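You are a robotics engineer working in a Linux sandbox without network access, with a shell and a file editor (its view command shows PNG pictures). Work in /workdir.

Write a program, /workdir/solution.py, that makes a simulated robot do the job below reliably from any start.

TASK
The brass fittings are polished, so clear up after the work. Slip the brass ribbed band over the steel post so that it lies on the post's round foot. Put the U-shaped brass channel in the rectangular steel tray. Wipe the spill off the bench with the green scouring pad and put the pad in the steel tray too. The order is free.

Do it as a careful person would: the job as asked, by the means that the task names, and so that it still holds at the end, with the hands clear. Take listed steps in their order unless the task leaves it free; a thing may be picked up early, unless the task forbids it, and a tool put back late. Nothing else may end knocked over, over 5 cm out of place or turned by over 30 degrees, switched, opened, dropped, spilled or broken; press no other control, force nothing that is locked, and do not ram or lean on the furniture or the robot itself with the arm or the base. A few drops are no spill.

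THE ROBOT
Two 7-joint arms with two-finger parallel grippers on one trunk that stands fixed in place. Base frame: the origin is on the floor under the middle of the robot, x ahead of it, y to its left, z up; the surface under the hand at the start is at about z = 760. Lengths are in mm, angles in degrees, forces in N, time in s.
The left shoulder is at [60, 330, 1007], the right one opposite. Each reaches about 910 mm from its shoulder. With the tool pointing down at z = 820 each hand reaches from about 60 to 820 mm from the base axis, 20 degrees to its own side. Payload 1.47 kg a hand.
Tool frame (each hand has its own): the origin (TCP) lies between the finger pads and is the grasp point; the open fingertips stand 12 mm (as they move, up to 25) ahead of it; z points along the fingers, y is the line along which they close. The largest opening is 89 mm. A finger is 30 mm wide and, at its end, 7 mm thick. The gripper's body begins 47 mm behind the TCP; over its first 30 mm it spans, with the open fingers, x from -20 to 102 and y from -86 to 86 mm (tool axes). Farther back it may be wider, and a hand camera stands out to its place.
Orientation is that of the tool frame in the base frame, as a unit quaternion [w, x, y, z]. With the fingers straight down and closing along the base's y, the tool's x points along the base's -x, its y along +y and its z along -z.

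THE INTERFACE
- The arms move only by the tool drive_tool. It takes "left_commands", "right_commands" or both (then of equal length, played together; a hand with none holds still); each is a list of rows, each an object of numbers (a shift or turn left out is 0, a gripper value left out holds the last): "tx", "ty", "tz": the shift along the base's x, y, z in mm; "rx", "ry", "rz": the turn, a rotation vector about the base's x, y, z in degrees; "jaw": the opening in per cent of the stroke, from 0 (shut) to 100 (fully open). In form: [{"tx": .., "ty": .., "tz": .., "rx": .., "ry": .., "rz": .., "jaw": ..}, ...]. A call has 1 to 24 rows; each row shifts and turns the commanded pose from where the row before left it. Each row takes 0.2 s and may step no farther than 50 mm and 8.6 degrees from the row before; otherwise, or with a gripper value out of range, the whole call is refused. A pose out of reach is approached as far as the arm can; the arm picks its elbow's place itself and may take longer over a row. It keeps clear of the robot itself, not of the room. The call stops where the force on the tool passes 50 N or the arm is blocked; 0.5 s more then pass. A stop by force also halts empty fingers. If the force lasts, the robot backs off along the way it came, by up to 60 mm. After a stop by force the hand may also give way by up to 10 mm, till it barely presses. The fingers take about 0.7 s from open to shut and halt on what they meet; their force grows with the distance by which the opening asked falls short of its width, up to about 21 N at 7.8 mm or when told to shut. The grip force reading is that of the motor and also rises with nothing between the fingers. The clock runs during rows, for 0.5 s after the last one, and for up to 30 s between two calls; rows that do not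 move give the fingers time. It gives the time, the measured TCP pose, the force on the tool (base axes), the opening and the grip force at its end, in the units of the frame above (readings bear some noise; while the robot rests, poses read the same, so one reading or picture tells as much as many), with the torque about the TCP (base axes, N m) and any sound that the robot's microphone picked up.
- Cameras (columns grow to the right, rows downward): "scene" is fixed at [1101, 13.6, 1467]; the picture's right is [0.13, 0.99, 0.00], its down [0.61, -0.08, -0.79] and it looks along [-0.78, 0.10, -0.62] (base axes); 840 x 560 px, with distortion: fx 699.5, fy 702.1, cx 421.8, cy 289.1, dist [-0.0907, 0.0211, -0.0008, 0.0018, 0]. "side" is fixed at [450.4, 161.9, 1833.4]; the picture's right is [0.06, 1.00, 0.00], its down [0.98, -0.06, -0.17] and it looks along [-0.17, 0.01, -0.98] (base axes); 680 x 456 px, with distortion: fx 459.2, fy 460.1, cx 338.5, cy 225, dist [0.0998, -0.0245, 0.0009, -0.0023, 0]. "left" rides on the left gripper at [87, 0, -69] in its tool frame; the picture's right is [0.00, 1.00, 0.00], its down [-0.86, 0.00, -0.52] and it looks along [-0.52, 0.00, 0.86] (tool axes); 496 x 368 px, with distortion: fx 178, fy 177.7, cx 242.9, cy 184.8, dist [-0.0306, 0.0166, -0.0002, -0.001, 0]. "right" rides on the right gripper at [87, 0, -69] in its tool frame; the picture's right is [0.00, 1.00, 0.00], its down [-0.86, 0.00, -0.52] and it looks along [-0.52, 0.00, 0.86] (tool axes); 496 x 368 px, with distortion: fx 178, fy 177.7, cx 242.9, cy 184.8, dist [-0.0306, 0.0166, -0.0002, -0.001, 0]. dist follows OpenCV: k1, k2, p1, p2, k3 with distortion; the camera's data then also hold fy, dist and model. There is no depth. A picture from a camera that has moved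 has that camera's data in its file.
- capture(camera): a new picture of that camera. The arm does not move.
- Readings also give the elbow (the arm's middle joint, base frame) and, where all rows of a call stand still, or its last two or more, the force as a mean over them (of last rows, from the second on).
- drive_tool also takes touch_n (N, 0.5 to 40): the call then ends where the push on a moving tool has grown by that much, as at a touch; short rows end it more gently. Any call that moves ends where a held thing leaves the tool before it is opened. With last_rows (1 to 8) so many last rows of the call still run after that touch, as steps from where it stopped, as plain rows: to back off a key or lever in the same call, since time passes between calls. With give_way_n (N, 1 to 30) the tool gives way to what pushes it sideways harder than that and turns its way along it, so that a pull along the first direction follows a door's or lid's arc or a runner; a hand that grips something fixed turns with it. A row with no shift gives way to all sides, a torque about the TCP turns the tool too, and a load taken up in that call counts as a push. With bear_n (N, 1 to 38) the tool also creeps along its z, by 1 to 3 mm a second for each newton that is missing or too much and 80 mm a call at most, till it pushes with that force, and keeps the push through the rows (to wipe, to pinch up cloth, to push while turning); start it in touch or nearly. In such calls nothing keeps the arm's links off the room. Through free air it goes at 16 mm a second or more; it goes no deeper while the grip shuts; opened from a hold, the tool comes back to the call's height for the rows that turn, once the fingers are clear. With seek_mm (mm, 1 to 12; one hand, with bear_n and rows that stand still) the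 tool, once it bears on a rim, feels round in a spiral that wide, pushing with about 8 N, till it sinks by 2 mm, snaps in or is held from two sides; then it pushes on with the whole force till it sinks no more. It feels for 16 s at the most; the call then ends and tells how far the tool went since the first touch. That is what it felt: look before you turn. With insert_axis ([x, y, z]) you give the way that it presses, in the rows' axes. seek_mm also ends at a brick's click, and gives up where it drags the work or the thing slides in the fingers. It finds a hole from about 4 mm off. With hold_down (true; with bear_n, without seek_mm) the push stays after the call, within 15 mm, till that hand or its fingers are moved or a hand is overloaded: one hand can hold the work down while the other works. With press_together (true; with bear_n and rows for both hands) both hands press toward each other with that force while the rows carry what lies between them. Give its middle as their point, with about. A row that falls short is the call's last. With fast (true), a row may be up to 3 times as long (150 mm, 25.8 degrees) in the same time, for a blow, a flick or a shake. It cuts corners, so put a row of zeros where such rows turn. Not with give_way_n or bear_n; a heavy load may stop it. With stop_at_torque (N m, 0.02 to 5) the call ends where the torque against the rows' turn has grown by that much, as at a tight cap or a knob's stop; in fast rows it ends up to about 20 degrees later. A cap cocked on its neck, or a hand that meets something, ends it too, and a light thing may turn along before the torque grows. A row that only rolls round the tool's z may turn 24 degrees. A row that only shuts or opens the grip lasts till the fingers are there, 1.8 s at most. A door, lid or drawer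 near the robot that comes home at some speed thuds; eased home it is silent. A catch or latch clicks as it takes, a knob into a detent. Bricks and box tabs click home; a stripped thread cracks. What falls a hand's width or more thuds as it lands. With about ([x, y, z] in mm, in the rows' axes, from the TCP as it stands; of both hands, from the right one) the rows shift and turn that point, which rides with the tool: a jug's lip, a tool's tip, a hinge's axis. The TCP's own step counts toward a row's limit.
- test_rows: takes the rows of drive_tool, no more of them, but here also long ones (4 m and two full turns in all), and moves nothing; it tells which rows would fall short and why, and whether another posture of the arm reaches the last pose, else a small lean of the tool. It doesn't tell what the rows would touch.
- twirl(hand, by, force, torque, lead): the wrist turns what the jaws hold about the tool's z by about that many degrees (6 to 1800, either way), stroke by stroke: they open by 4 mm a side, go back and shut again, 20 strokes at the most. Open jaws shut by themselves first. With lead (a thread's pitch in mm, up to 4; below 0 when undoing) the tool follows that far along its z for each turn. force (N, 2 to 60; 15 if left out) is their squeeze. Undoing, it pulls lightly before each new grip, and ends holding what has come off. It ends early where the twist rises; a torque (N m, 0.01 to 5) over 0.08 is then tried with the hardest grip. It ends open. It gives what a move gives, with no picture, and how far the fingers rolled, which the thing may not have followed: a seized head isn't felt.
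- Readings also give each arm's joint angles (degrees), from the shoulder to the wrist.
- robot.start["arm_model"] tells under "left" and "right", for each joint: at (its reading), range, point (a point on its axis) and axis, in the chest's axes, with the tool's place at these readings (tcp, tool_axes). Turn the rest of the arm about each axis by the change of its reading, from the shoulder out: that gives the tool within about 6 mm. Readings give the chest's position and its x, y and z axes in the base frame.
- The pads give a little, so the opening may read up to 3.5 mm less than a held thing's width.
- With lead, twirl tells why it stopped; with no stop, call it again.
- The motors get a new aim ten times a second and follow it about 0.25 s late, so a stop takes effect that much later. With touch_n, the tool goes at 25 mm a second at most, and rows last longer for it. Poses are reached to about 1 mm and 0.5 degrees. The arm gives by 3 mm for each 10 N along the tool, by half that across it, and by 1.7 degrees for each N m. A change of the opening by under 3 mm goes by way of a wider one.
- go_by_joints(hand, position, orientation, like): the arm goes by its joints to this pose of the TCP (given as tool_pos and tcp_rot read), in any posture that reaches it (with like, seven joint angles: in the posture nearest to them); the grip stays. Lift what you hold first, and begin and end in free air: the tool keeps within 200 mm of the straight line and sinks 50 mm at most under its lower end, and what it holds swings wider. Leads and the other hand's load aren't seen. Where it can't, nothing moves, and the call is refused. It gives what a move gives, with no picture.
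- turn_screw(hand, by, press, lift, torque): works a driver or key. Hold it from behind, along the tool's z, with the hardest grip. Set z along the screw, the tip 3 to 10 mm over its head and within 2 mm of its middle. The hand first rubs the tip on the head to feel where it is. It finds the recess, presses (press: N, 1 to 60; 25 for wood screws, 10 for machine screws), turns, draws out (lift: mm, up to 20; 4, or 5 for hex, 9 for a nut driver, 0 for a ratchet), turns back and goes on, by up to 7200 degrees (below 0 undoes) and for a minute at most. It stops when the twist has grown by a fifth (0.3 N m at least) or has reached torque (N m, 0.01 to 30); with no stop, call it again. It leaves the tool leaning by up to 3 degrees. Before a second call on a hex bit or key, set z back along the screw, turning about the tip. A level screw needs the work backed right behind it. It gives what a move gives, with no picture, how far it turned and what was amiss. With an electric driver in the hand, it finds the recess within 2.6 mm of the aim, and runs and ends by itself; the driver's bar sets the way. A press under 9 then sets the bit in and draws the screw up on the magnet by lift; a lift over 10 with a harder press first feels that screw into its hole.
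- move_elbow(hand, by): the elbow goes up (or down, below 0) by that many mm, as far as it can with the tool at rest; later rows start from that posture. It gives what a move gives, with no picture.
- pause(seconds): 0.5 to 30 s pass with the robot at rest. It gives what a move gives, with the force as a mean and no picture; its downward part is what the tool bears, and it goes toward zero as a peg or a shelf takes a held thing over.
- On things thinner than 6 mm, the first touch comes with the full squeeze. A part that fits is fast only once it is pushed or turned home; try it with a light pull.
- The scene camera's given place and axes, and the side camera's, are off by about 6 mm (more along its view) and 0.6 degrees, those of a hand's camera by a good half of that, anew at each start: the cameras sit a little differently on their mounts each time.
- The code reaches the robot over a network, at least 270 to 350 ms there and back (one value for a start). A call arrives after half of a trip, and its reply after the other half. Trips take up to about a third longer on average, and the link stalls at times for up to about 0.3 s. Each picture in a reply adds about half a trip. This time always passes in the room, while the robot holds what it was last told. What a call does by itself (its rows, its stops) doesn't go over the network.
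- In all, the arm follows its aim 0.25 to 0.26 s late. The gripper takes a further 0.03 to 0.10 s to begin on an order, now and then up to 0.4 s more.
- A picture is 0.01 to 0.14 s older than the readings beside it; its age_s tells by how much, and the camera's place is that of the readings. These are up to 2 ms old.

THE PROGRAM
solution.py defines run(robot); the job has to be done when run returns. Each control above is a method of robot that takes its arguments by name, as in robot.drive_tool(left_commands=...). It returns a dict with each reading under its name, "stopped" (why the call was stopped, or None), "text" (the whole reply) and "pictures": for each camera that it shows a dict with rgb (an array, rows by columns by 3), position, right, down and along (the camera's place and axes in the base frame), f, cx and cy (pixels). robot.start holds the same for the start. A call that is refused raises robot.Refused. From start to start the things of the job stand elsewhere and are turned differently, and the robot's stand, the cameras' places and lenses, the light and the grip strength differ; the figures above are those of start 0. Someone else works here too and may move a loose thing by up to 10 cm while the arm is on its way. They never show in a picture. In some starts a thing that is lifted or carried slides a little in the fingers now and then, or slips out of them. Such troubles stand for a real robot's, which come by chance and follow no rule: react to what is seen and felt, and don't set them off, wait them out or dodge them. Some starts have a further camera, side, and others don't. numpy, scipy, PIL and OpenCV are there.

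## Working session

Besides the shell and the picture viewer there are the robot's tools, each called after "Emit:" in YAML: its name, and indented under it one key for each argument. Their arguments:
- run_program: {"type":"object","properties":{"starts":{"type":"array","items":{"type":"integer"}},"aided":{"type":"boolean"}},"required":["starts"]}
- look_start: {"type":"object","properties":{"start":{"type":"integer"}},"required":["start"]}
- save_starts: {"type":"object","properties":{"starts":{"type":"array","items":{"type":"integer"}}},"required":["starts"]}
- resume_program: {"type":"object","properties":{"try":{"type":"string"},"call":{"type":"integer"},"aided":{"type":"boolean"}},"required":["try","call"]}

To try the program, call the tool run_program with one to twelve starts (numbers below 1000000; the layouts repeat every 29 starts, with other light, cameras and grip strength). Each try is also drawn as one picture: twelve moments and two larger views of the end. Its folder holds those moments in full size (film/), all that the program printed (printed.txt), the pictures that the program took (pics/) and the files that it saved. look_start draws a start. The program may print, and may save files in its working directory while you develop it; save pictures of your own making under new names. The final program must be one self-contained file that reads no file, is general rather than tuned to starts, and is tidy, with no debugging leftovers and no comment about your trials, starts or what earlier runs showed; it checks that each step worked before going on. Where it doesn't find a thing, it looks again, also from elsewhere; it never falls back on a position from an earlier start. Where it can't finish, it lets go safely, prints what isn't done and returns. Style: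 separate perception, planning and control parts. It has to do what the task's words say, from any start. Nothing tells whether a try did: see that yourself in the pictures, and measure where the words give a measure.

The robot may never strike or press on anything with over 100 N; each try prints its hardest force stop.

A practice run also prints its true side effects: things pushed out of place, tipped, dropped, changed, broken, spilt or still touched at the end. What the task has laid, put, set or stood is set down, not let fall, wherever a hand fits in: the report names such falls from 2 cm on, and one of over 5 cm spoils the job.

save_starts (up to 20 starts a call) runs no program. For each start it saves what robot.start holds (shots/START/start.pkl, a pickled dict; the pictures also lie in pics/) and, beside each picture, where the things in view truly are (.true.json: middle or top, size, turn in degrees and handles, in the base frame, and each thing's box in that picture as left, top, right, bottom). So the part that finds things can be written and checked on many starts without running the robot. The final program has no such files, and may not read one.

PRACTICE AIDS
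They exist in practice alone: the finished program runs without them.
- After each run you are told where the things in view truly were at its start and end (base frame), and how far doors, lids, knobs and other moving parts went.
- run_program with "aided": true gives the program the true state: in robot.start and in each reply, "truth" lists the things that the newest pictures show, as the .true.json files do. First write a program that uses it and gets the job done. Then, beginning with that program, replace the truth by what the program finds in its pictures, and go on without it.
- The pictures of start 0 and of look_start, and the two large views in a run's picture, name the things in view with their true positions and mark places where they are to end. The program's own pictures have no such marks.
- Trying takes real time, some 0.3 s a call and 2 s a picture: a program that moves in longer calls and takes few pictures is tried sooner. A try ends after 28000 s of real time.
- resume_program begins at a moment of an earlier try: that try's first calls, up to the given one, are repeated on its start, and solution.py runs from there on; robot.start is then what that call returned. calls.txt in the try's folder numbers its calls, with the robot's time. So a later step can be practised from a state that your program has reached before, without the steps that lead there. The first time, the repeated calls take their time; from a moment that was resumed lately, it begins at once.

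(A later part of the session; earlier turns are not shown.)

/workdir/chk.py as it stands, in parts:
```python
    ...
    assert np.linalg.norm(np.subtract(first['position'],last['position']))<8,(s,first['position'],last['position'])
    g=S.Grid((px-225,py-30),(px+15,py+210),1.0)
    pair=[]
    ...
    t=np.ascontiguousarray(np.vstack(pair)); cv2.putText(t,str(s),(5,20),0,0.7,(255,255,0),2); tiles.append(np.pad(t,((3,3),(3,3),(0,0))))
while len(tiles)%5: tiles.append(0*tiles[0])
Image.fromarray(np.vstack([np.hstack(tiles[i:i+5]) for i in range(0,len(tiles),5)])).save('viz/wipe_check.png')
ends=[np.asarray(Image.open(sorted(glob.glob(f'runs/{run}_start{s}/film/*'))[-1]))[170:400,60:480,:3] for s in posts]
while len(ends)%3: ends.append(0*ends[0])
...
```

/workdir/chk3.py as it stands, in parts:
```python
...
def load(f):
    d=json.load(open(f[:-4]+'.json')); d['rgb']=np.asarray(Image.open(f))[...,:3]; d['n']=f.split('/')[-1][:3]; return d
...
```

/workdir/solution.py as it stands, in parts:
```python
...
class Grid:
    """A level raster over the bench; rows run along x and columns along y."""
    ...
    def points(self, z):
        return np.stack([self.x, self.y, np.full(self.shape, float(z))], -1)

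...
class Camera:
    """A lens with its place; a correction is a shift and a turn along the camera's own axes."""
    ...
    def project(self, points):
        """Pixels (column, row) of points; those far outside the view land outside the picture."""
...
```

View /workdir/viz/a.png

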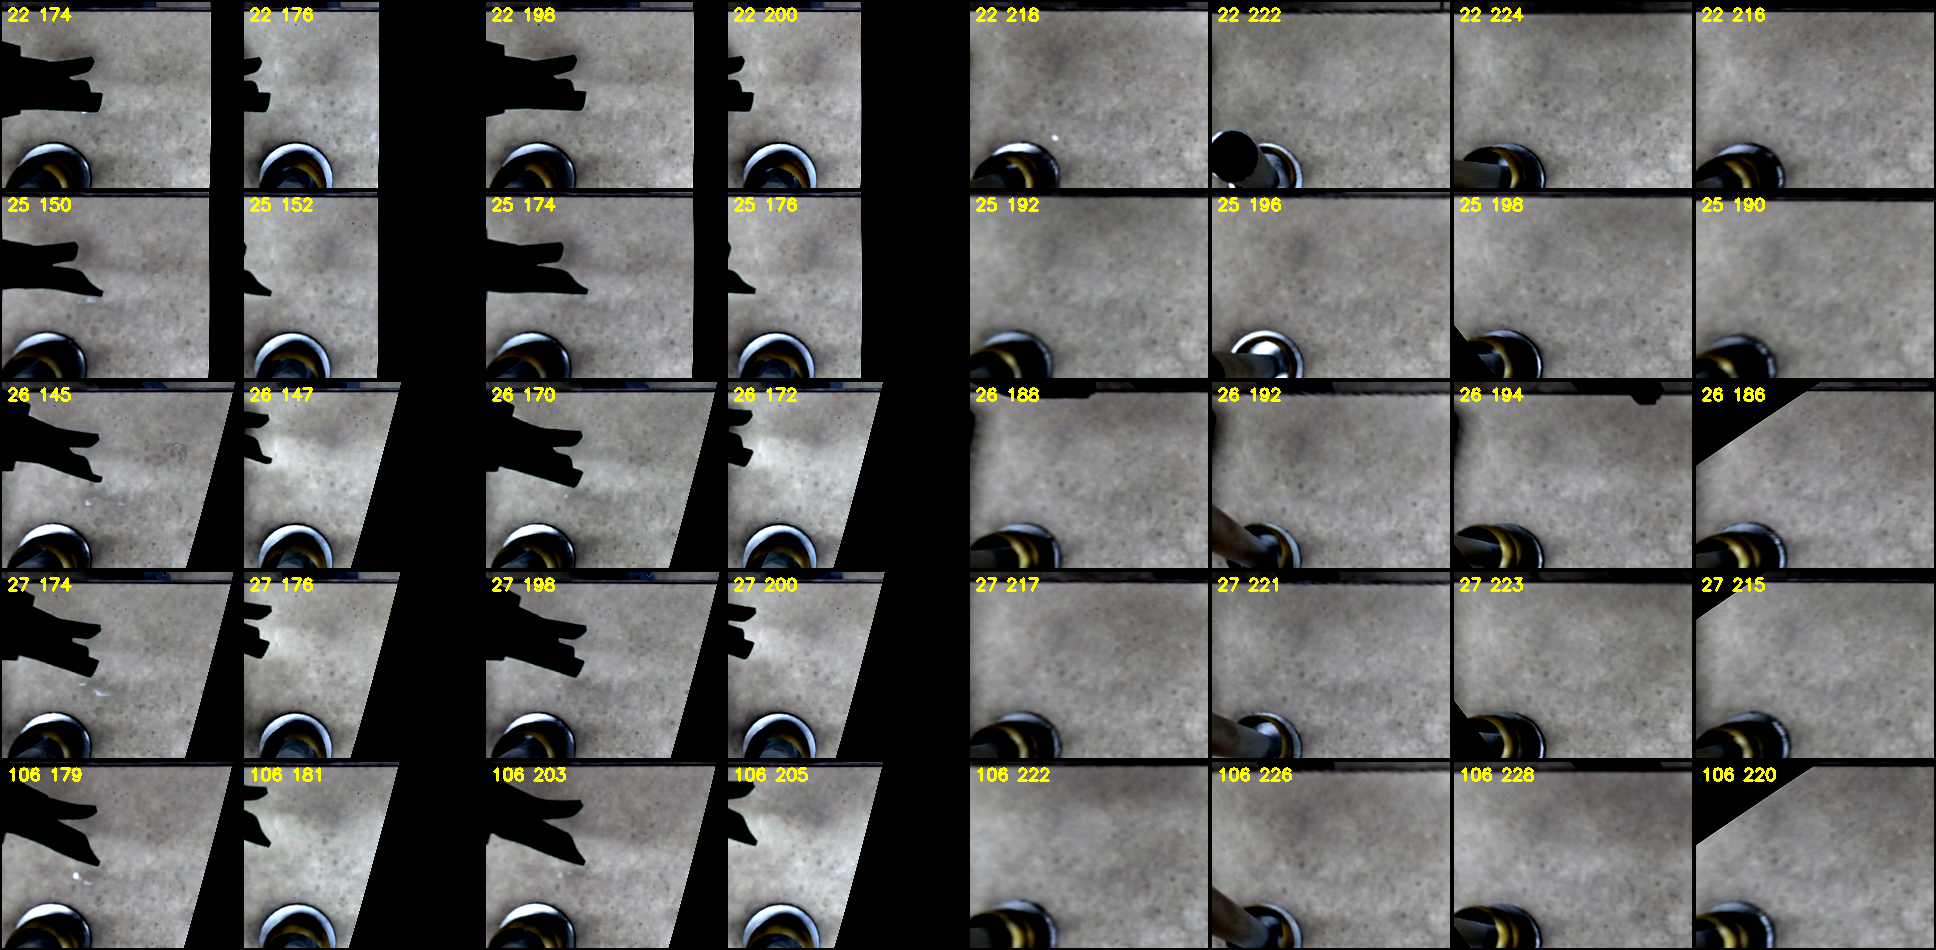

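```bash
cd /workdir && cp solution.py final_v2.py && md5sum solution.py
```

```text
33df7205e95e5c54d263fd488c305a62  solution.py
```

Emit:
run_program:
  starts: [200,201,202,203,204,205,206,207,208,209,210,211]
  aided: false

```text
start 200: the program ran to its end; ended at 429 s after 190 calls; force stops 0; side effects: none; picture: runs/032_start200/film.png
truly, at the start (base frame, mm): brass ribbed band middle [348.0, 309.0, 775.0], turned -119.0 degrees; ring post top [500.0, 40.0, 766.0], turned -90.0 degrees; brass channel middle [513.0, 213.0, 780.0], turned -40.0 degrees; steel tray middle [406.0, -139.0, 780.0], turned -13.0 degrees; scouring pad middle [620.0, 369.0, 765.0]; steel tray top [406.0, -139.0, 764.0], turned -103.0 degrees; ring post middle [500.0, 40.0, 843.0], turned -90.0 degrees; stone chip middle [659.0, 408.0, 765.0], turned -161.0 degrees; stone chip middle [648.0, 265.0, 767.0], turned -33.0 degrees; stone chip middle [668.0, 282.0, 764.0], turned -17.0 degrees; stone chip middle [617.0, 617.0, 763.0], turned 69.0 degrees; stone chip middle [715.0, 365.0, 762.0], turned -72.0 degrees; stone chip middle [701.0, 308.0, 763.0], turned -40.0 degrees; stone chip middle [660.0, 230.0, 768.0], turned -59.0 degrees; sheet offcut middle [603.0, 652.0, 761.0], turned -90.0 degrees; stone chip middle [641.0, 628.0, 764.0], turned -32.0 degrees
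truly, at the end (base frame, mm): brass ribbed band middle [500.0, 41.0, 781.0], turned -134.0 degrees; ring post top [500.0, 40.0, 766.0], turned -90.0 degrees; brass channel middle [347.0, -122.0, 784.0], turned -12.0 degrees; steel tray middle [406.0, -139.0, 780.0], turned -13.0 degrees; scouring pad middle [458.0, -158.0, 773.0]; steel tray top [406.0, -139.0, 764.0], turned -103.0 degrees; stone chip middle [659.0, 409.0, 764.0], turned -165.0 degrees; stone chip middle [658.0, 344.0, 763.0], turned -125.0 degrees; stone chip middle [648.0, 265.0, 767.0], turned -33.0 degrees; stone chip middle [668.0, 282.0, 764.0], turned -17.0 degrees; stone chip middle [617.0, 617.0, 763.0], turned 69.0 degrees; stone chip middle [715.0, 365.0, 762.0], turned -72.0 degrees; stone chip middle [701.0, 308.0, 763.0], turned -40.0 degrees; stone chip middle [660.0, 230.0, 768.0], turned -59.0 degrees; stone chip middle [641.0, 628.0, 764.0], turned -32.0 degrees; sheet offcut middle [603.0, 652.0, 761.0], turned -90.0 degrees
The job is done.

start 201: the program ran to its end; ended at 404 s after 183 calls; force stops 0; side effects: none; picture: runs/032_start201/film.png
truly, at the start (base frame, mm): brass ribbed band middle [465.0, 521.0, 775.0], turned 164.0 degrees; ring post top [550.0, 40.0, 766.0], turned -90.0 degrees; brass channel middle [382.0, 232.0, 780.0], turned -132.0 degrees; steel tray middle [448.0, -145.0, 780.0], turned -1.0 degrees; scouring pad middle [670.0, 369.0, 765.0]; steel tray top [448.0, -145.0, 764.0], turned -91.0 degrees; ring post middle [550.0, 40.0, 843.0], turned -90.0 degrees; stone chip middle [709.0, 408.0, 765.0], turned -161.0 degrees; stone chip middle [698.0, 265.0, 767.0], turned -33.0 degrees; stone chip middle [718.0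, 282.0, 764.0], turned -17.0 degrees
truly, at the end (base frame, mm): brass ribbed band middle [551.0, 44.0, 781.0], turned 151.0 degrees; ring post top [550.0, 40.0, 766.0], turned -90.0 degrees; brass channel middle [388.0, -142.0, 784.0], turned 179.0 degrees; steel tray middle [448.0, -145.0, 780.0], turned -1.0 degrees; scouring pad middle [488.0, -155.0, 773.0]; steel tray top [448.0, -145.0, 764.0], turned -91.0 degrees; stone chip middle [709.0, 409.0, 764.0], turned -163.0 degrees; stone chip middle [708.0, 344.0, 763.0], turned -125.0 degrees; stone chip middle [698.0, 265.0, 767.0], turned -33.0 degrees; stone chip middle [667.0, 617.0, 763.0], turned 69.0 degrees; stone chip middle [718.0, 282.0, 764.0], turned -17.0 degrees; sheet offcut middle [653.0, 652.0, 761.0], turned -90.0 degrees; stone chip middle [765.0, 365.0, 762.0], turned -72.0 degrees; stone chip middle [751.0, 308.0, 763.0], turned -40.0 degrees; stone chip middle [691.0, 628.0, 764.0], turned -32.0 degrees; stone chip middle [710.0, 230.0, 768.0], turned -59.0 degrees
The job is done.

start 202: the program ran to its end; ended at 399 s after 171 calls; force stops 0; side effects: none; picture: runs/032_start202/film.png
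truly, at the start (base frame, mm): brass ribbed band middle [510.0, 458.0, 775.0], turned -156.0 degrees; ring post top [550.0, 90.0, 766.0], turned -90.0 degrees; brass channel middle [344.0, 322.0, 780.0], turned 105.0 degrees; steel tray middle [515.0, -184.0, 780.0], turned 97.0 degrees; scouring pad middle [670.0, 419.0, 765.0]; steel tray top [515.0, -184.0, 764.0], turned 7.0 degrees; ring post middle [550.0, 90.0, 843.0], turned -90.0 degrees; stone chip middle [698.0, 315.0, 767.0], turned -33.0 degrees; angle iron middle [699.0, 241.0, 777.0], turned 171.0 degrees; stone chip middle [710.0, 280.0, 768.0], turned -59.0 degrees; stone chip middle [718.0, 332.0, 764.0], turned -17.0 degrees; stone chip middle [709.0, 458.0, 765.0], turned -161.0 degrees; stone chip middle [745.0, 309.0, 763.0], turned 16.0 degrees; stone chip middle [751.0, 358.0, 763.0], turned -40.0 degrees; scrap plate middle [696.0, 158.0, 761.0], turned -90.0 degrees; stone chip middle [749.0, 277.0, 765.0], turned -80.0 degrees
truly, at the end (base frame, mm): brass ribbed band middle [550.0, 91.0, 781.0], turned -162.0 degrees; ring post top [550.0, 90.0, 766.0], turned -90.0 degrees; brass channel middle [509.0, -127.0, 784.0], turned -82.0 degrees; steel tray middle [515.0, -184.0, 780.0], turned 97.0 degrees; scouring pad middle [503.0, -234.0, 771.0]; steel tray top [515.0, -184.0, 764.0], turned 7.0 degrees; stone chip middle [708.0, 394.0, 763.0], turned -125.0 degrees; stone chip middle [709.0, 459.0, 764.0], turned -164.0 degrees; stone chip middle [698.0, 315.0, 767.0], turned -33.0 degrees; stone chip middle [718.0, 332.0, 764.0], turned -17.0 degrees; stone chip middle [710.0, 280.0, 768.0], turned -59.0 degrees; stone chip middle [751.0, 358.0, 763.0], turned -40.0 degrees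; angle iron middle [699.0, 241.0, 777.0], turned 171.0 degrees; stone chip middle [765.0, 415.0, 762.0], turned -72.0 degrees; stone chip middle [745.0, 309.0, 763.0], turned 16.0 degrees; stone chip middle [767.0, 329.0, 763.0], turned -1.0 degrees
The job is done.

start 203: the program ran to its end; ended at 405 s after 185 calls; force stops 0; side effects: none; picture: runs/032_start203/film.png
truly, at the start (base frame, mm): brass ribbed band middle [399.0, 459.0, 775.0], turned 39.0 degrees; ring post top [500.0, 40.0, 766.0], turned -90.0 degrees; brass channel middle [393.0, 247.0, 780.0], turned 4.0 degrees; steel tray middle [397.0, -144.0, 780.0], turned 14.0 degrees; scouring pad middle [620.0, 369.0, 765.0]; steel tray top [397.0, -144.0, 764.0], turned -76.0 degrees; ring post middle [500.0, 40.0, 843.0], turned -90.0 degrees; stone chip middle [648.0, 265.0, 767.0], turned -33.0 degrees; stone chip middle [658.0, 344.0, 763.0], turned -125.0 degrees; stone chip middle [660.0, 230.0, 768.0], turned -59.0 degrees; angle iron middle [649.0, 191.0, 777.0], turned 171.0 degrees; stone chip middle [668.0, 282.0, 764.0], turned -17.0 degrees; rusty plate middle [646.0, 18.0, 761.0], turned -90.0 degrees; stone chip middle [659.0, 408.0, 765.0], turned -161.0 degrees; stone chip middle [695.0, 259.0, 763.0], turned 16.0 degrees; stone chip middle [701.0, 308.0, 763.0], turned -40.0 degrees
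truly, at the end (base frame, mm): brass ribbed band middle [500.0, 41.0, 781.0], turned 25.0 degrees; ring post top [500.0, 40.0, 766.0], turned -90.0 degrees; brass channel middle [340.0, -160.0, 784.0], turned 14.0 degrees; steel tray middle [397.0, -144.0, 780.0], turned 14.0 degrees; scouring pad middle [447.0, -143.0, 774.0]; steel tray top [397.0, -144.0, 764.0], turned -76.0 degrees; stone chip middle [659.0, 409.0, 764.0], turned -163.0 degrees; stone chip middle [658.0, 344.0, 763.0], turned -125.0 degrees; stone chip middle [648.0, 265.0, 767.0], turned -33.0 degrees; stone chip middle [668.0, 282.0, 764.0], turned -17.0 degrees; stone chip middle [617.0, 617.0, 763.0], turned 69.0 degrees; stone chip middle [715.0, 365.0, 762.0], turned -72.0 degrees; stone chip middle [701.0, 308.0, 763.0], turned -40.0 degrees; stone chip middle [660.0, 230.0, 768.0], turned -59.0 degrees; stone chip middle [641.0, 628.0, 764.0], turned -32.0 degrees; sheet offcut middle [603.0, 652.0, 761.0], turned -90.0 degrees
The job is done.

start 204: the program ran to its end; ended at 464 s after 202 calls; force stops 0; side effects: none; picture: runs/032_start204/film.png
truly, at the start (base frame, mm): brass ribbed band middle [406.0, 499.0, 775.0], turned 8.0 degrees; ring post top [600.0, 40.0, 766.0], turned -90.0 degrees; brass channel middle [416.0, 335.0, 780.0], turned 59.0 degrees; steel tray middle [508.0, -196.0, 780.0], turned -178.0 degrees; scouring pad middle [719.0, 369.0, 765.0]; steel tray top [508.0, -196.0, 764.0], turned 93.0 degrees; ring post middle [600.0, 40.0, 843.0], turned -90.0 degrees
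truly, at the end (base frame, mm): brass ribbed band middle [600.0, 43.0, 781.0], turned -2.0 degrees; ring post top [600.0, 40.0, 766.0], turned -90.0 degrees; brass channel middle [477.0, -198.0, 784.0], turned 4.0 degrees; steel tray middle [508.0, -196.0, 780.0], turned -178.0 degrees; scouring pad middle [572.0, -188.0, 772.0]; steel tray top [508.0, -196.0, 764.0], turned 92.0 degrees; stone chip middle [759.0, 410.0, 764.0], turned -165.0 degrees; stone chip middle [758.0, 344.0, 763.0], turned -125.0 degrees; stone chip middle [717.0, 617.0, 763.0], turned 69.0 degrees; stone chip middle [748.0, 266.0, 767.0], turned -33.0 degrees; stone chip middle [768.0, 282.0, 764.0], turned -17.0 degrees; sheet offcut middle [702.0, 652.0, 761.0], turned -90.0 degrees; stone chip middle [740.0, 628.0, 764.0], turned -32.0 degrees; stone chip middle [760.0, 230.0, 768.0], turned -59.0 degrees; stone chip middle [801.0, 308.0, 763.0], turned -40.0 degrees; stone chip middle [815.0, 365.0, 762.0], turned -72.0 degrees
The job is done.

start 205: the program ran to its end; ended at 372 s after 172 calls; force stops 0; side effects: none; picture: runs/032_start205/film.png
truly, at the start (base frame, mm): brass ribbed band middle [557.0, 228.0, 775.0], turned 66.0 degrees; ring post top [550.0, 90.0, 766.0], turned -90.0 degrees; brass channel middle [417.0, 319.0, 780.0], turned 89.0 degrees; steel tray middle [469.0, -164.0, 780.0], turned 146.0 degrees; scouring pad middle [669.0, 419.0, 765.0]; steel tray top [469.0, -164.0, 764.0], turned 56.0 degrees; ring post middle [550.0, 90.0, 843.0], turned -90.0 degrees; angle iron middle [699.0, 241.0, 777.0], turned 171.0 degrees; stone chip middle [698.0, 316.0, 767.0], turned -33.0 degrees; stone chip middle [710.0, 280.0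, 768.0], turned -59.0 degrees; stone chip middle [718.0, 332.0, 764.0], turned -17.0 degrees; scrap plate middle [696.0, 158.0, 761.0], turned -90.0 degrees; stone chip middle [708.0, 395.0, 763.0], turned -125.0 degrees; stone chip middle [745.0, 309.0, 763.0], turned 16.0 degrees; stone chip middle [749.0, 277.0, 765.0], turned -80.0 degrees; stone chip middle [751.0, 358.0, 763.0], turned -40.0 degrees
truly, at the end (base frame, mm): brass ribbed band middle [551.0, 91.0, 781.0], turned 51.0 degrees; ring post top [550.0, 90.0, 766.0], turned -90.0 degrees; brass channel middle [422.0, -127.0, 784.0], turned -35.0 degrees; steel tray middle [469.0, -164.0, 780.0], turned 146.0 degrees; scouring pad middle [500.0, -191.0, 772.0]; steel tray top [469.0, -164.0, 764.0], turned 56.0 degrees; stone chip middle [708.0, 394.0, 763.0], turned -125.0 degrees; stone chip middle [709.0, 460.0, 764.0], turned -165.0 degrees; stone chip middle [698.0, 316.0, 767.0], turned -33.0 degrees; stone chip middle [718.0, 332.0, 764.0], turned -17.0 degrees; stone chip middle [710.0, 280.0, 768.0], turned -59.0 degrees; stone chip middle [751.0, 358.0, 763.0], turned -40.0 degrees; angle iron middle [699.0, 241.0, 777.0], turned 171.0 degrees; stone chip middle [765.0, 415.0, 762.0], turned -72.0 degrees; stone chip middle [745.0, 309.0, 763.0], turned 16.0 degrees; stone chip middle [767.0, 329.0, 763.0], turned -1.0 degrees
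The job is done.

start 206: the program ran to its end; ended at 397 s after 171 calls; force stops 0; side effects: none; picture: runs/032_start206/film.png
truly, at the start (base frame, mm): brass ribbed band middle [517.0, 572.0, 775.0], turned -123.0 degrees; ring post top [500.0, 90.0, 766.0], turned -90.0 degrees; brass channel middle [515.0, 209.0, 780.0], turned 1.0 degrees; steel tray middle [420.0, -154.0, 780.0], turned -24.0 degrees; scouring pad middle [619.0, 419.0, 765.0]; steel tray top [420.0, -154.0, 764.0], turned -114.0 degrees; ring post middle [500.0, 90.0, 843.0], turned -90.0 degrees; rusty plate middle [646.0, 68.0, 761.0], turned -90.0 degrees; scrap plate middle [646.0, 158.0, 761.0], turned -90.0 degrees; cement flake middle [744.0, 20.0, 762.0], turned 29.0 degrees; angle iron middle [649.0, 241.0, 777.0], turned 171.0 degrees; polish tin middle [650.0, -290.0, 774.0], turned -90.0 degrees; stone chip middle [648.0, 316.0, 767.0], turned -33.0 degrees; stone chip middle [660.0, 280.0, 768.0], turned -59.0 degrees; cement flake middle [776.0, 100.0, 762.0], turned 13.0 degrees; cement flake middle [770.0, 125.0, 761.0], turned 40.0 degrees
truly, at the end (base frame, mm): brass ribbed band middle [501.0, 92.0, 781.0], turned -132.0 degrees; ring post top [500.0, 90.0, 766.0], turned -90.0 degrees; brass channel middle [368.0, -126.0, 784.0], turned -24.0 degrees; steel tray middle [420.0, -154.0, 780.0], turned -24.0 degrees; scouring pad middle [472.0, -182.0, 772.0]; steel tray top [420.0, -154.0, 764.0], turned -114.0 degrees; stone chip middle [658.0, 394.0, 763.0], turned -125.0 degrees; stone chip middle [659.0, 459.0, 764.0], turned -161.0 degrees; stone chip middle [648.0, 316.0, 767.0], turned -33.0 degrees; stone chip middle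 [668.0, 332.0, 764.0], turned -17.0 degrees; stone chip middle [660.0, 280.0, 768.0], turned -59.0 degrees; stone chip middle [701.0, 358.0, 763.0], turned -40.0 degrees; stone chip middle [715.0, 415.0, 762.0], turned -72.0 degrees; stone chip middle [695.0, 309.0, 763.0], turned 16.0 degrees; angle iron middle [649.0, 241.0, 777.0], turned 171.0 degrees; stone chip middle [717.0, 329.0, 763.0], turned -1.0 degrees
The job is done.

start 207: the program ran to its end; ended at 397 s after 175 calls; force stops 0; side effects: none; picture: runs/032_start207/film.png
truly, at the start (base frame, mm): brass ribbed band middle [503.0, 472.0, 775.0], turned 74.0 degrees; ring post top [550.0, 40.0, 766.0], turned -90.0 degrees; brass channel middle [387.0, 313.0, 780.0], turned 16.0 degrees; steel tray middle [430.0, -163.0, 780.0], turned 171.0 degrees; scouring pad middle [670.0, 369.0, 765.0]; steel tray top [430.0, -163.0, 764.0], turned 81.0 degrees; ring post middle [550.0, 40.0, 843.0], turned -90.0 degrees; stone chip middle [698.0, 265.0, 767.0], turned -33.0 degrees; stone chip middle [708.0, 344.0, 763.0], turned -125.0 degrees; stone chip middle [709.0, 408.0, 765.0], turned -161.0 degrees; stone chip middle [718.0, 282.0, 764.0], turned -17.0 degrees; stone chip middle [710.0, 230.0, 768.0], turned -59.0 degrees; angle iron middle [699.0, 191.0, 777.0], turned 171.0 degrees; stone chip middle [751.0, 308.0, 763.0], turned -40.0 degrees; stone chip middle [745.0, 259.0, 763.0], turned 16.0 degrees; stone chip middle [765.0, 365.0, 762.0], turned -72.0 degrees
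truly, at the end (base frame, mm): brass ribbed band middle [549.0, 45.0, 781.0], turned 66.0 degrees; ring post top [550.0, 40.0, 766.0], turned -90.0 degrees; brass channel middle [370.0, -154.0, 784.0], turned -10.0 degrees; steel tray middle [430.0, -163.0, 780.0], turned 171.0 degrees; scouring pad middle [471.0, -175.0, 771.0]; steel tray top [430.0, -163.0, 764.0], turned 81.0 degrees; stone chip middle [709.0, 409.0, 764.0], turned -163.0 degrees; stone chip middle [708.0, 344.0, 763.0], turned -125.0 degrees; stone chip middle [698.0, 265.0, 767.0], turned -33.0 degrees; stone chip middle [667.0, 617.0, 763.0], turned 69.0 degrees; stone chip middle [718.0, 282.0, 764.0], turned -17.0 degrees; sheet offcut middle [653.0, 652.0, 761.0], turned -90.0 degrees; stone chip middle [765.0, 365.0, 762.0], turned -72.0 degrees; stone chip middle [691.0, 628.0, 764.0], turned -32.0 degrees; stone chip middle [751.0, 308.0, 763.0], turned -40.0 degrees; stone chip middle [710.0, 230.0, 768.0], turned -59.0 degrees
The job is done.

start 208: the program ran to its end; ended at 402 s after 174 calls; force stops 0; side effects: none; picture: runs/032_start208/film.png
truly, at the start (base frame, mm): brass ribbed band middle [477.0, 463.0, 775.0], turned 134.0 degrees; ring post top [500.0, 90.0, 766.0], turned -90.0 degrees; brass channel middle [346.0, 300.0, 780.0], turned -144.0 degrees; steel tray middle [406.0, -181.0, 780.0], turned 3.0 degrees; scouring pad middle [620.0, 419.0, 765.0]; steel tray top [406.0, -181.0, 764.0], turned -87.0 degrees; ring post middle [500.0, 90.0, 843.0], turned -90.0 degrees; rusty plate middle [646.0, 68.0, 761.0], turned -90.0 degrees; scrap plate middle [646.0, 158.0, 761.0], turned -90.0 degrees; stone chip middle [658.0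, 394.0, 763.0], turned -125.0 degrees; stone chip middle [648.0, 315.0, 767.0], turned -33.0 degrees; stone chip middle [659.0, 458.0, 765.0], turned -161.0 degrees
truly, at the end (base frame, mm): brass ribbed band middle [501.0, 92.0, 781.0], turned 128.0 degrees; ring post top [500.0, 90.0, 766.0], turned -90.0 degrees; brass channel middle [347.0, -185.0, 784.0], turned -177.0 degrees; steel tray middle [406.0, -181.0, 780.0], turned 3.0 degrees; scouring pad middle [449.0, -191.0, 773.0]; steel tray top [406.0, -181.0, 764.0], turned -87.0 degrees; stone chip middle [658.0, 394.0, 763.0], turned -125.0 degrees; stone chip middle [659.0, 459.0, 764.0], turned -163.0 degrees; stone chip middle [648.0, 315.0, 767.0], turned -33.0 degrees; stone chip middle [668.0, 332.0, 764.0], turned -17.0 degrees; stone chip middle [660.0, 280.0, 768.0], turned -59.0 degrees; stone chip middle [701.0, 358.0, 763.0], turned -40.0 degrees; stone chip middle [715.0, 415.0, 762.0], turned -72.0 degrees; stone chip middle [695.0, 309.0, 763.0], turned 16.0 degrees; angle iron middle [649.0, 241.0, 777.0], turned 171.0 degrees; stone chip middle [717.0, 329.0, 763.0], turned -1.0 degrees
The job is done.

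start 209: the program ran to its end; ended at 372 s after 168 calls; force stops 0; side effects: none; picture: runs/032_start209/film.png
truly, at the start (base frame, mm): brass ribbed band middle [551.0, 527.0, 775.0], turned -34.0 degrees; ring post top [550.0, 40.0, 766.0], turned -90.0 degrees; brass channel middle [401.0, 258.0, 780.0], turned 99.0 degrees; steel tray middle [450.0, -174.0, 780.0], turned 19.0 degrees; scouring pad middle [670.0, 369.0, 765.0]; steel tray top [450.0, -174.0, 764.0], turned -71.0 degrees; ring post middle [550.0, 40.0, 843.0], turned -90.0 degrees; rusty plate middle [696.0, 18.0, 761.0], turned -90.0 degrees; scrap plate middle [696.0, 108.0, 761.0], turned -90.0 degrees; angle iron middle [699.0, 191.0, 777.0], turned 171.0 degrees; stone chip middle [698.0, 265.0, 767.0], turned -33.0 degrees; stone chip middle [709.0, 408.0, 765.0], turned -161.0 degrees; stone chip middle [718.0, 282.0, 764.0], turned -17.0 degrees; stone chip middle [710.0, 230.0, 768.0], turned -59.0 degrees
truly, at the end (base frame, mm): brass ribbed band middle [550.0, 43.0, 781.0], turned -44.0 degrees; ring post top [550.0, 40.0, 766.0], turned -90.0 degrees; brass channel middle [394.0, -190.0, 784.0], turned 19.0 degrees; steel tray middle [450.0, -174.0, 780.0], turned 19.0 degrees; scouring pad middle [498.0, -160.0, 772.0]; steel tray top [450.0, -174.0, 764.0], turned -71.0 degrees; stone chip middle [709.0, 409.0, 764.0], turned -162.0 degrees; stone chip middle [708.0, 344.0, 763.0], turned -125.0 degrees; stone chip middle [698.0, 265.0, 767.0], turned -33.0 degrees; stone chip middle [667.0, 617.0, 763.0], turned 69.0 degrees; stone chip middle [718.0, 282.0, 764.0], turned -17.0 degrees; sheet offcut middle [653.0, 652.0, 761.0], turned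 -90.0 degrees; stone chip middle [765.0, 365.0, 762.0], turned -72.0 degrees; stone chip middle [691.0, 628.0, 764.0], turned -32.0 degrees; stone chip middle [751.0, 308.0, 763.0], turned -40.0 degrees; stone chip middle [710.0, 230.0, 768.0], turned -59.0 degrees
The job is done.

start 210: the program ran to its end; ended at 411 s after 184 calls; force stops 0; side effects: none; picture: runs/032_start210/film.png
truly, at the start (base frame, mm): brass ribbed band middle [537.0, 311.0, 775.0], turned 122.0 degrees; ring post top [550.0, 90.0, 766.0], turned -90.0 degrees; brass channel middle [403.0, 326.0, 780.0], turned -3.0 degrees; steel tray middle [477.0, -188.0, 780.0], turned -9.0 degrees; scouring pad middle [669.0, 419.0, 765.0]; steel tray top [477.0, -188.0, 764.0], turned -99.0 degrees; ring post middle [550.0, 90.0, 843.0], turned -90.0 degrees; stone chip middle [698.0, 316.0, 767.0], turned -33.0 degrees; rusty plate middle [696.0, 68.0, 761.0], turned -90.0 degrees; stone chip middle [708.0, 395.0, 763.0], turned -125.0 degrees; stone chip middle [709.0, 459.0, 765.0], turned -161.0 degrees; stone chip middle [718.0, 332.0, 764.0], turned -17.0 degrees; stone chip middle [710.0, 280.0, 768.0], turned -59.0 degrees; angle iron middle [699.0, 241.0, 777.0], turned 171.0 degrees; stone chip middle [751.0, 358.0, 763.0], turned -40.0 degrees
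truly, at the end (base frame, mm): brass ribbed band middle [550.0, 92.0, 781.0], turned 117.0 degrees; ring post top [550.0, 90.0, 766.0], turned -90.0 degrees; brass channel middle [419.0, -174.0, 784.0], turned -9.0 degrees; steel tray middle [477.0, -188.0, 780.0], turned -9.0 degrees; scouring pad middle [515.0, -190.0, 774.0]; steel tray top [477.0, -188.0, 764.0], turned -99.0 degrees; stone chip middle [708.0, 394.0, 763.0], turned -125.0 degrees; stone chip middle [709.0, 459.0, 764.0], turned -163.0 degrees; stone chip middle [698.0, 316.0, 767.0], turned -33.0 degrees; stone chip middle [718.0, 332.0, 764.0], turned -17.0 degrees; stone chip middle [710.0, 280.0, 768.0], turned -59.0 degrees; stone chip middle [751.0, 358.0, 763.0], turned -40.0 degrees; angle iron middle [699.0, 241.0, 777.0], turned 171.0 degrees; stone chip middle [765.0, 415.0, 762.0], turned -72.0 degrees; stone chip middle [745.0, 309.0, 763.0], turned 16.0 degrees; stone chip middle [767.0, 329.0, 763.0], turned -1.0 degrees
The job is done.

start 211: the program ran to its end; ended at 365 s after 166 calls; force stops 0; side effects: none; picture: runs/032_start211/film.png
truly, at the start (base frame, mm): brass ribbed band middle [449.0, 514.0, 775.0], turned 82.0 degrees; ring post top [550.0, 140.0, 766.0], turned -90.0 degrees; brass channel middle [548.0, 260.0, 780.0], turned 23.0 degrees; steel tray middle [467.0, -114.0, 780.0], turned -133.0 degrees; scouring pad middle [670.0, 469.0, 765.0]; steel tray top [467.0, -114.0, 764.0], turned 137.0 degrees; ring post middle [550.0, 140.0, 843.0], turned -90.0 degrees; rusty plate middle [696.0, 118.0, 761.0], turned -90.0 degrees; stone chip middle [698.0, 365.0, 767.0], turned -33.0 degrees; angle iron middle [699.0,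 291.0, 777.0], turned 171.0 degrees; stone chip middle [708.0, 444.0, 763.0], turned -125.0 degrees; stone chip middle [710.0, 330.0, 768.0], turned -59.0 degrees; stone chip middle [718.0, 382.0, 764.0], turned -17.0 degrees; stone chip middle [709.0, 508.0, 765.0], turned -161.0 degrees; stone chip middle [745.0, 359.0, 763.0], turned 16.0 degrees
truly, at the end (base frame, mm): brass ribbed band middle [550.0, 141.0, 781.0], turned 81.0 degrees; ring post top [550.0, 140.0, 766.0], turned -90.0 degrees; brass channel middle [508.0, -68.0, 784.0], turned 48.0 degrees; steel tray middle [467.0, -114.0, 780.0], turned -133.0 degrees; scouring pad middle [440.0, -157.0, 773.0]; steel tray top [467.0, -114.0, 764.0], turned 137.0 degrees; stone chip middle [698.0, 365.0, 767.0], turned -33.0 degrees; stone chip middle [708.0, 444.0, 763.0], turned -125.0 degrees; stone chip middle [718.0, 382.0, 764.0], turned -17.0 degrees; stone chip middle [710.0, 330.0, 768.0], turned -59.0 degrees; stone chip middle [709.0, 508.0, 764.0], turned -161.0 degrees; angle iron middle [699.0, 291.0, 777.0], turned 171.0 degrees; ring post middle [550.0, 140.0, 843.0], turned -90.0 degrees; stone chip middle [751.0, 408.0, 763.0], turned -40.0 degrees; stone chip middle [745.0, 359.0, 763.0], turned 16.0 degrees; stone chip middle [749.0, 327.0, 765.0], turned -80.0 degrees
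The job is done.
```

```bash
cd /workdir && sed -i 's/while len(tiles)%5/while len(tiles)%6/; s/tiles\[i:i+5\]) for i in range(0,len(tiles),5)/tiles[i:i+6]) for i in range(0,len(tiles),6)/; s/\[170:400,60:480,:3\]/[120:370,60:480,:3]/; s/S.Grid((px-225,py-30),(px+15,py+210),1.0)/S.Grid((px-235,py-50),(px+15,py+240),1.2)/' chk.py && python3 chk.py 032 "{200:(500,40),201:(550,40),202:(550,90),203:(500,40),204:(600,40),205:(550,90),206:(500,90),207:(550,40),208:(500,90),209:(550,40),210:(550,90),211:(550,140)}"; cat runs/032_start*/printed.txt | sort | uniq -c; md5sum solution.py runs/032_start211/solution.py
```

```text
     12 The job is done.
33df7205e95e5c54d263fd488c305a62  solution.py
33df7205e95e5c54d263fd488c305a62  runs/032_start211/solution.py
```

View /workdir/viz/wipe_check.png

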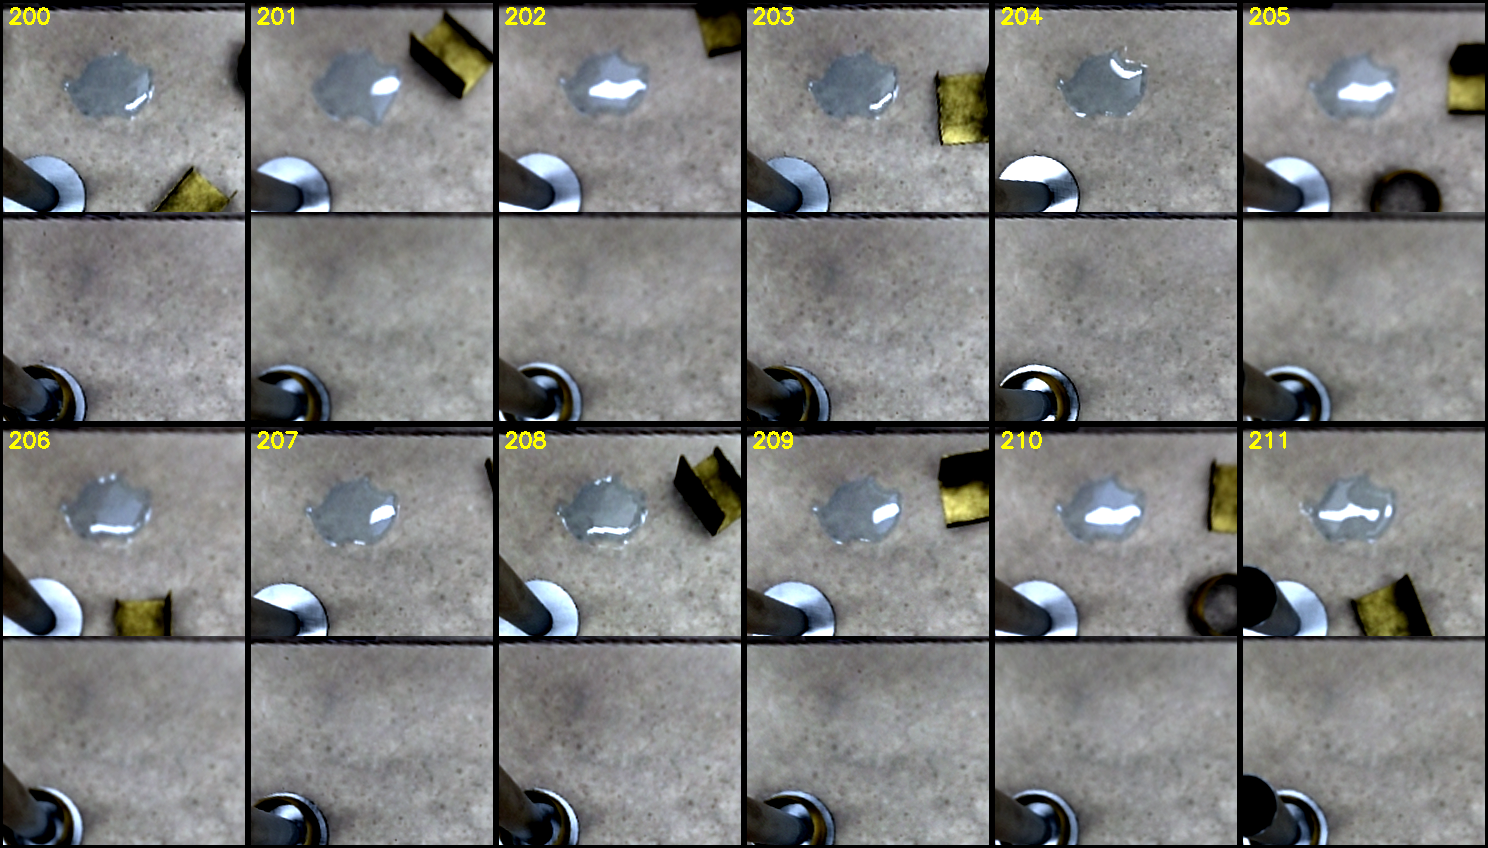

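View /workdir/viz/end_check.png

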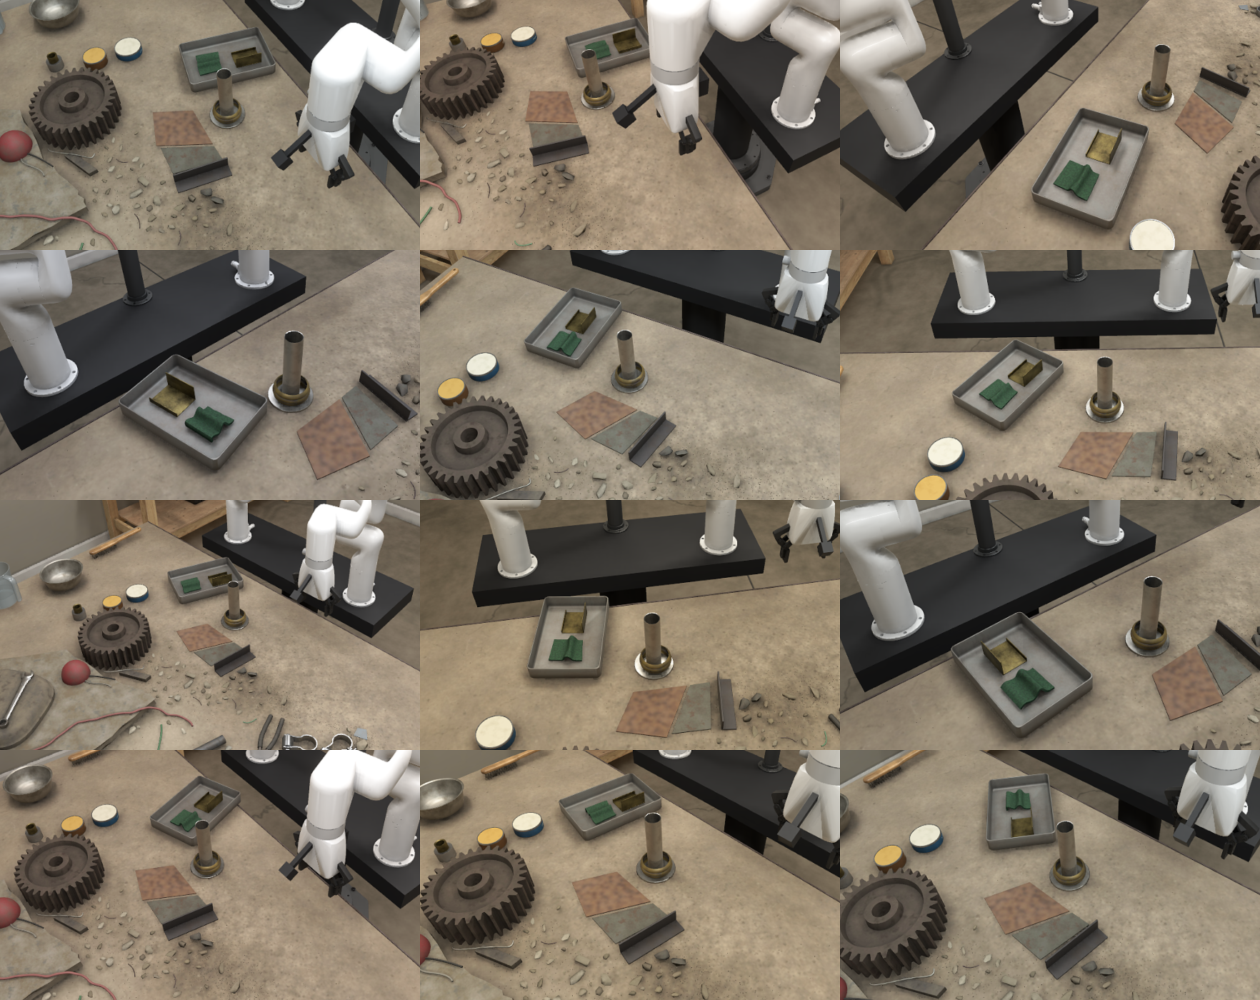

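```bash
cd /workdir && python3 - <<'EOF'
import glob, json, numpy as np
from PIL import Image
T=np.array([[0,1,0],[-0.857,0,-0.515],[-0.515,0,0.857]]).T
ends={200:(347,-122),201:(388,-142),202:(509,-127),203:(340,-160),204:(477,-198),205:(422,-127),206:(368,-126),207:(370,-154),208:(347,-185),209:(394,-190),210:(419,-174),211:(508,-68)}
ims=[]
for s,e in ends.items():
    for f in sorted(glob.glob(f'runs/032_start{s}/pics/*_left.png'))[6:14]:
        d=json.load(open(f[:-4]+'.json')); R=np.array([d[k] for k in('right','down','along')]).T
        pos=np.array(d['position'])-(R@T.T)@[87,0,-69]
        if pos[2]<860 and pos[1]<0:
            print(s,f[-12:-9],'TCP over tray',pos.round(),'channel end minus TCP',(np.array(e)-pos[:2]).round())
            if s in (204,210): ims.append(np.asarray(Image.open(f))[...,:3])
            break
Image.fromarray(np.hstack(ims)).save('viz/a.png')
EOF
awk 'length>120' solution.py; grep -nE "truth|open\(|pickle|debug" solution.py; grep -n "^import\|^from\|print(" solution.py
```

```text
200 040 TCP over tray [ 351. -122.  837.] channel end minus TCP [-4.  0.]
201 039 TCP over tray [ 388. -141.  837.] channel end minus TCP [-0. -1.]
202 042 TCP over tray [ 508. -126.  838.] channel end minus TCP [ 1. -1.]
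203 041 TCP over tray [ 338. -160.  837.] channel end minus TCP [ 2. -0.]
204 040 TCP over tray [ 450. -193.  838.] channel end minus TCP [27. -5.]
205 041 TCP over tray [ 422. -126.  836.] channel end minus TCP [-0. -1.]
206 040 TCP over tray [ 366. -125.  837.] channel end minus TCP [ 2. -1.]
207 041 TCP over tray [ 371. -152.  838.] channel end minus TCP [-1. -2.]
208 041 TCP over tray [ 347. -185.  838.] channel end minus TCP [-0. -0.]
209 041 TCP over tray [ 393. -191.  838.] channel end minus TCP [1. 1.]
210 040 TCP over tray [ 418. -173.  838.] channel end minus TCP [ 1. -1.]
211 040 TCP over tray [508. -67. 836.] channel end minus TCP [ 0. -1.]
6:import contextlib
7:import copy
8:import itertools
9:from dataclasses import dataclass, replace
11:import cv2
12:import numpy as np
13:from scipy import ndimage, optimize
14:from scipy.spatial.transform import Rotation
692:def footprint(grid, points, margin=0.0):
721:            foreign &= ~footprint(self.grid, self.spill, 10)
751:                cells |= footprint(grid, self.things[name].carry(shape), 8)
770:        around = footprint(grid, area, SMEAR_REACH) & ~self.accounted_for(grid) & (footprint(grid, area, 20) | ~clutter)
939:                prisms[name] = (footprint(self.grid, points), points[..., 2].max() - BENCH_Z, 1.0)
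1125:    return np.r_[spill, scene.grid.points(BENCH_Z)[footprint(scene.grid, spill, SMEAR_REACH / 2) & free]]
1631:                print(f"Setback: {setback}")
1648:    print("\n".join(f"Not done: {text}." for text in job.undone().values()) or "The job is done.")
```

View /workdir/viz/a.png

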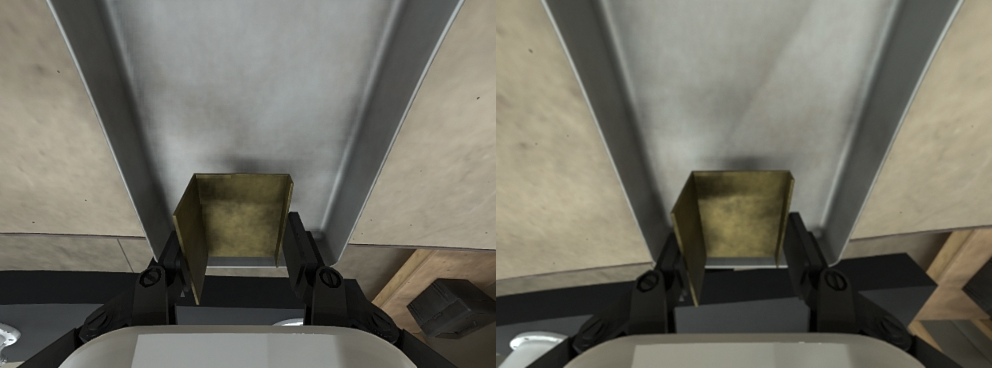

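```bash
cd /workdir && python3 - <<'EOF'
import glob, json, numpy as np, cv2
from PIL import Image
import solution as S
T=np.array([[0,1,0],[-0.857,0,-0.515],[-0.515,0,0.857]]).T
g=S.Grid((350,-310),(670,-80),1.25); tiles=[]
for f in sorted(glob.glob('runs/032_start204/pics/*.png')):
    n=int(f.split('/')[-1][:3])
    if n<38 or 'right' in f or 'side' in f: continue
    d=json.load(open(f[:-4]+'.json')); rgb=np.ascontiguousarray(np.asarray(Image.open(f))[...,:3]); c=S.Camera(d)
    if 'left' in f:
        R=np.array([d[k] for k in('right','down','along')]).T; pos=np.array(d['position'])-(R@T.T)@[87,0,-69]
        if pos[1]>-60: continue
        print(n,pos.round())
    p=c.project(g.points(765)).astype(np.float32); t=cv2.remap(rgb,p[...,0],p[...,1],cv2.INTER_LINEAR)
    for x,col in ((450,(255,0,0)),(477,(0,255,255))): cv2.drawMarker(t,(int((-195-g.low[1])/1.25),int((x-g.low[0])/1.25)),col,0,8)
    cv2.putText(t,f.split('/')[-1][:-4],(5,18),0,0.55,(255,255,0),2); tiles.append(t)
while len(tiles)%7: tiles.append(0*tiles[0])
Image.fromarray(np.vstack([np.hstack(tiles[i:i+7]) for i in range(0,len(tiles),7)])).save('viz/a.png')
EOF
sed -n 28,48p runs/032_start204/calls.txt
```

```text
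40 [ 450. -193.  838.]
44 [ 464. -196.  837.]
48 [ 478. -197.  836.]
58 [ 462. -179.  992.]
210 [ 591. -160.  883.]
213 [ 566. -182.  883.]
222 [ 517. -131.  992.]
231 [ 451. -117. 1059.]
28 74.0 s drive_tool
29 75.7 s drive_tool
30 82.0 s drive_tool
31 82.4 s capture
32 83.0 s capture
33 88.5 s drive_tool
34 88.9 s capture
35 89.5 s capture
36 94.6 s drive_tool
37 95.0 s capture
38 95.7 s capture
39 101.5 s drive_tool
40 102.9 s drive_tool
41 104.8 s drive_tool
42 106.5 s drive_tool
43 108.3 s drive_tool
44 110.2 s drive_tool
45 110.6 s capture
46 115.3 s drive_tool
47 115.7 s capture
48 120.8 s drive_tool
```

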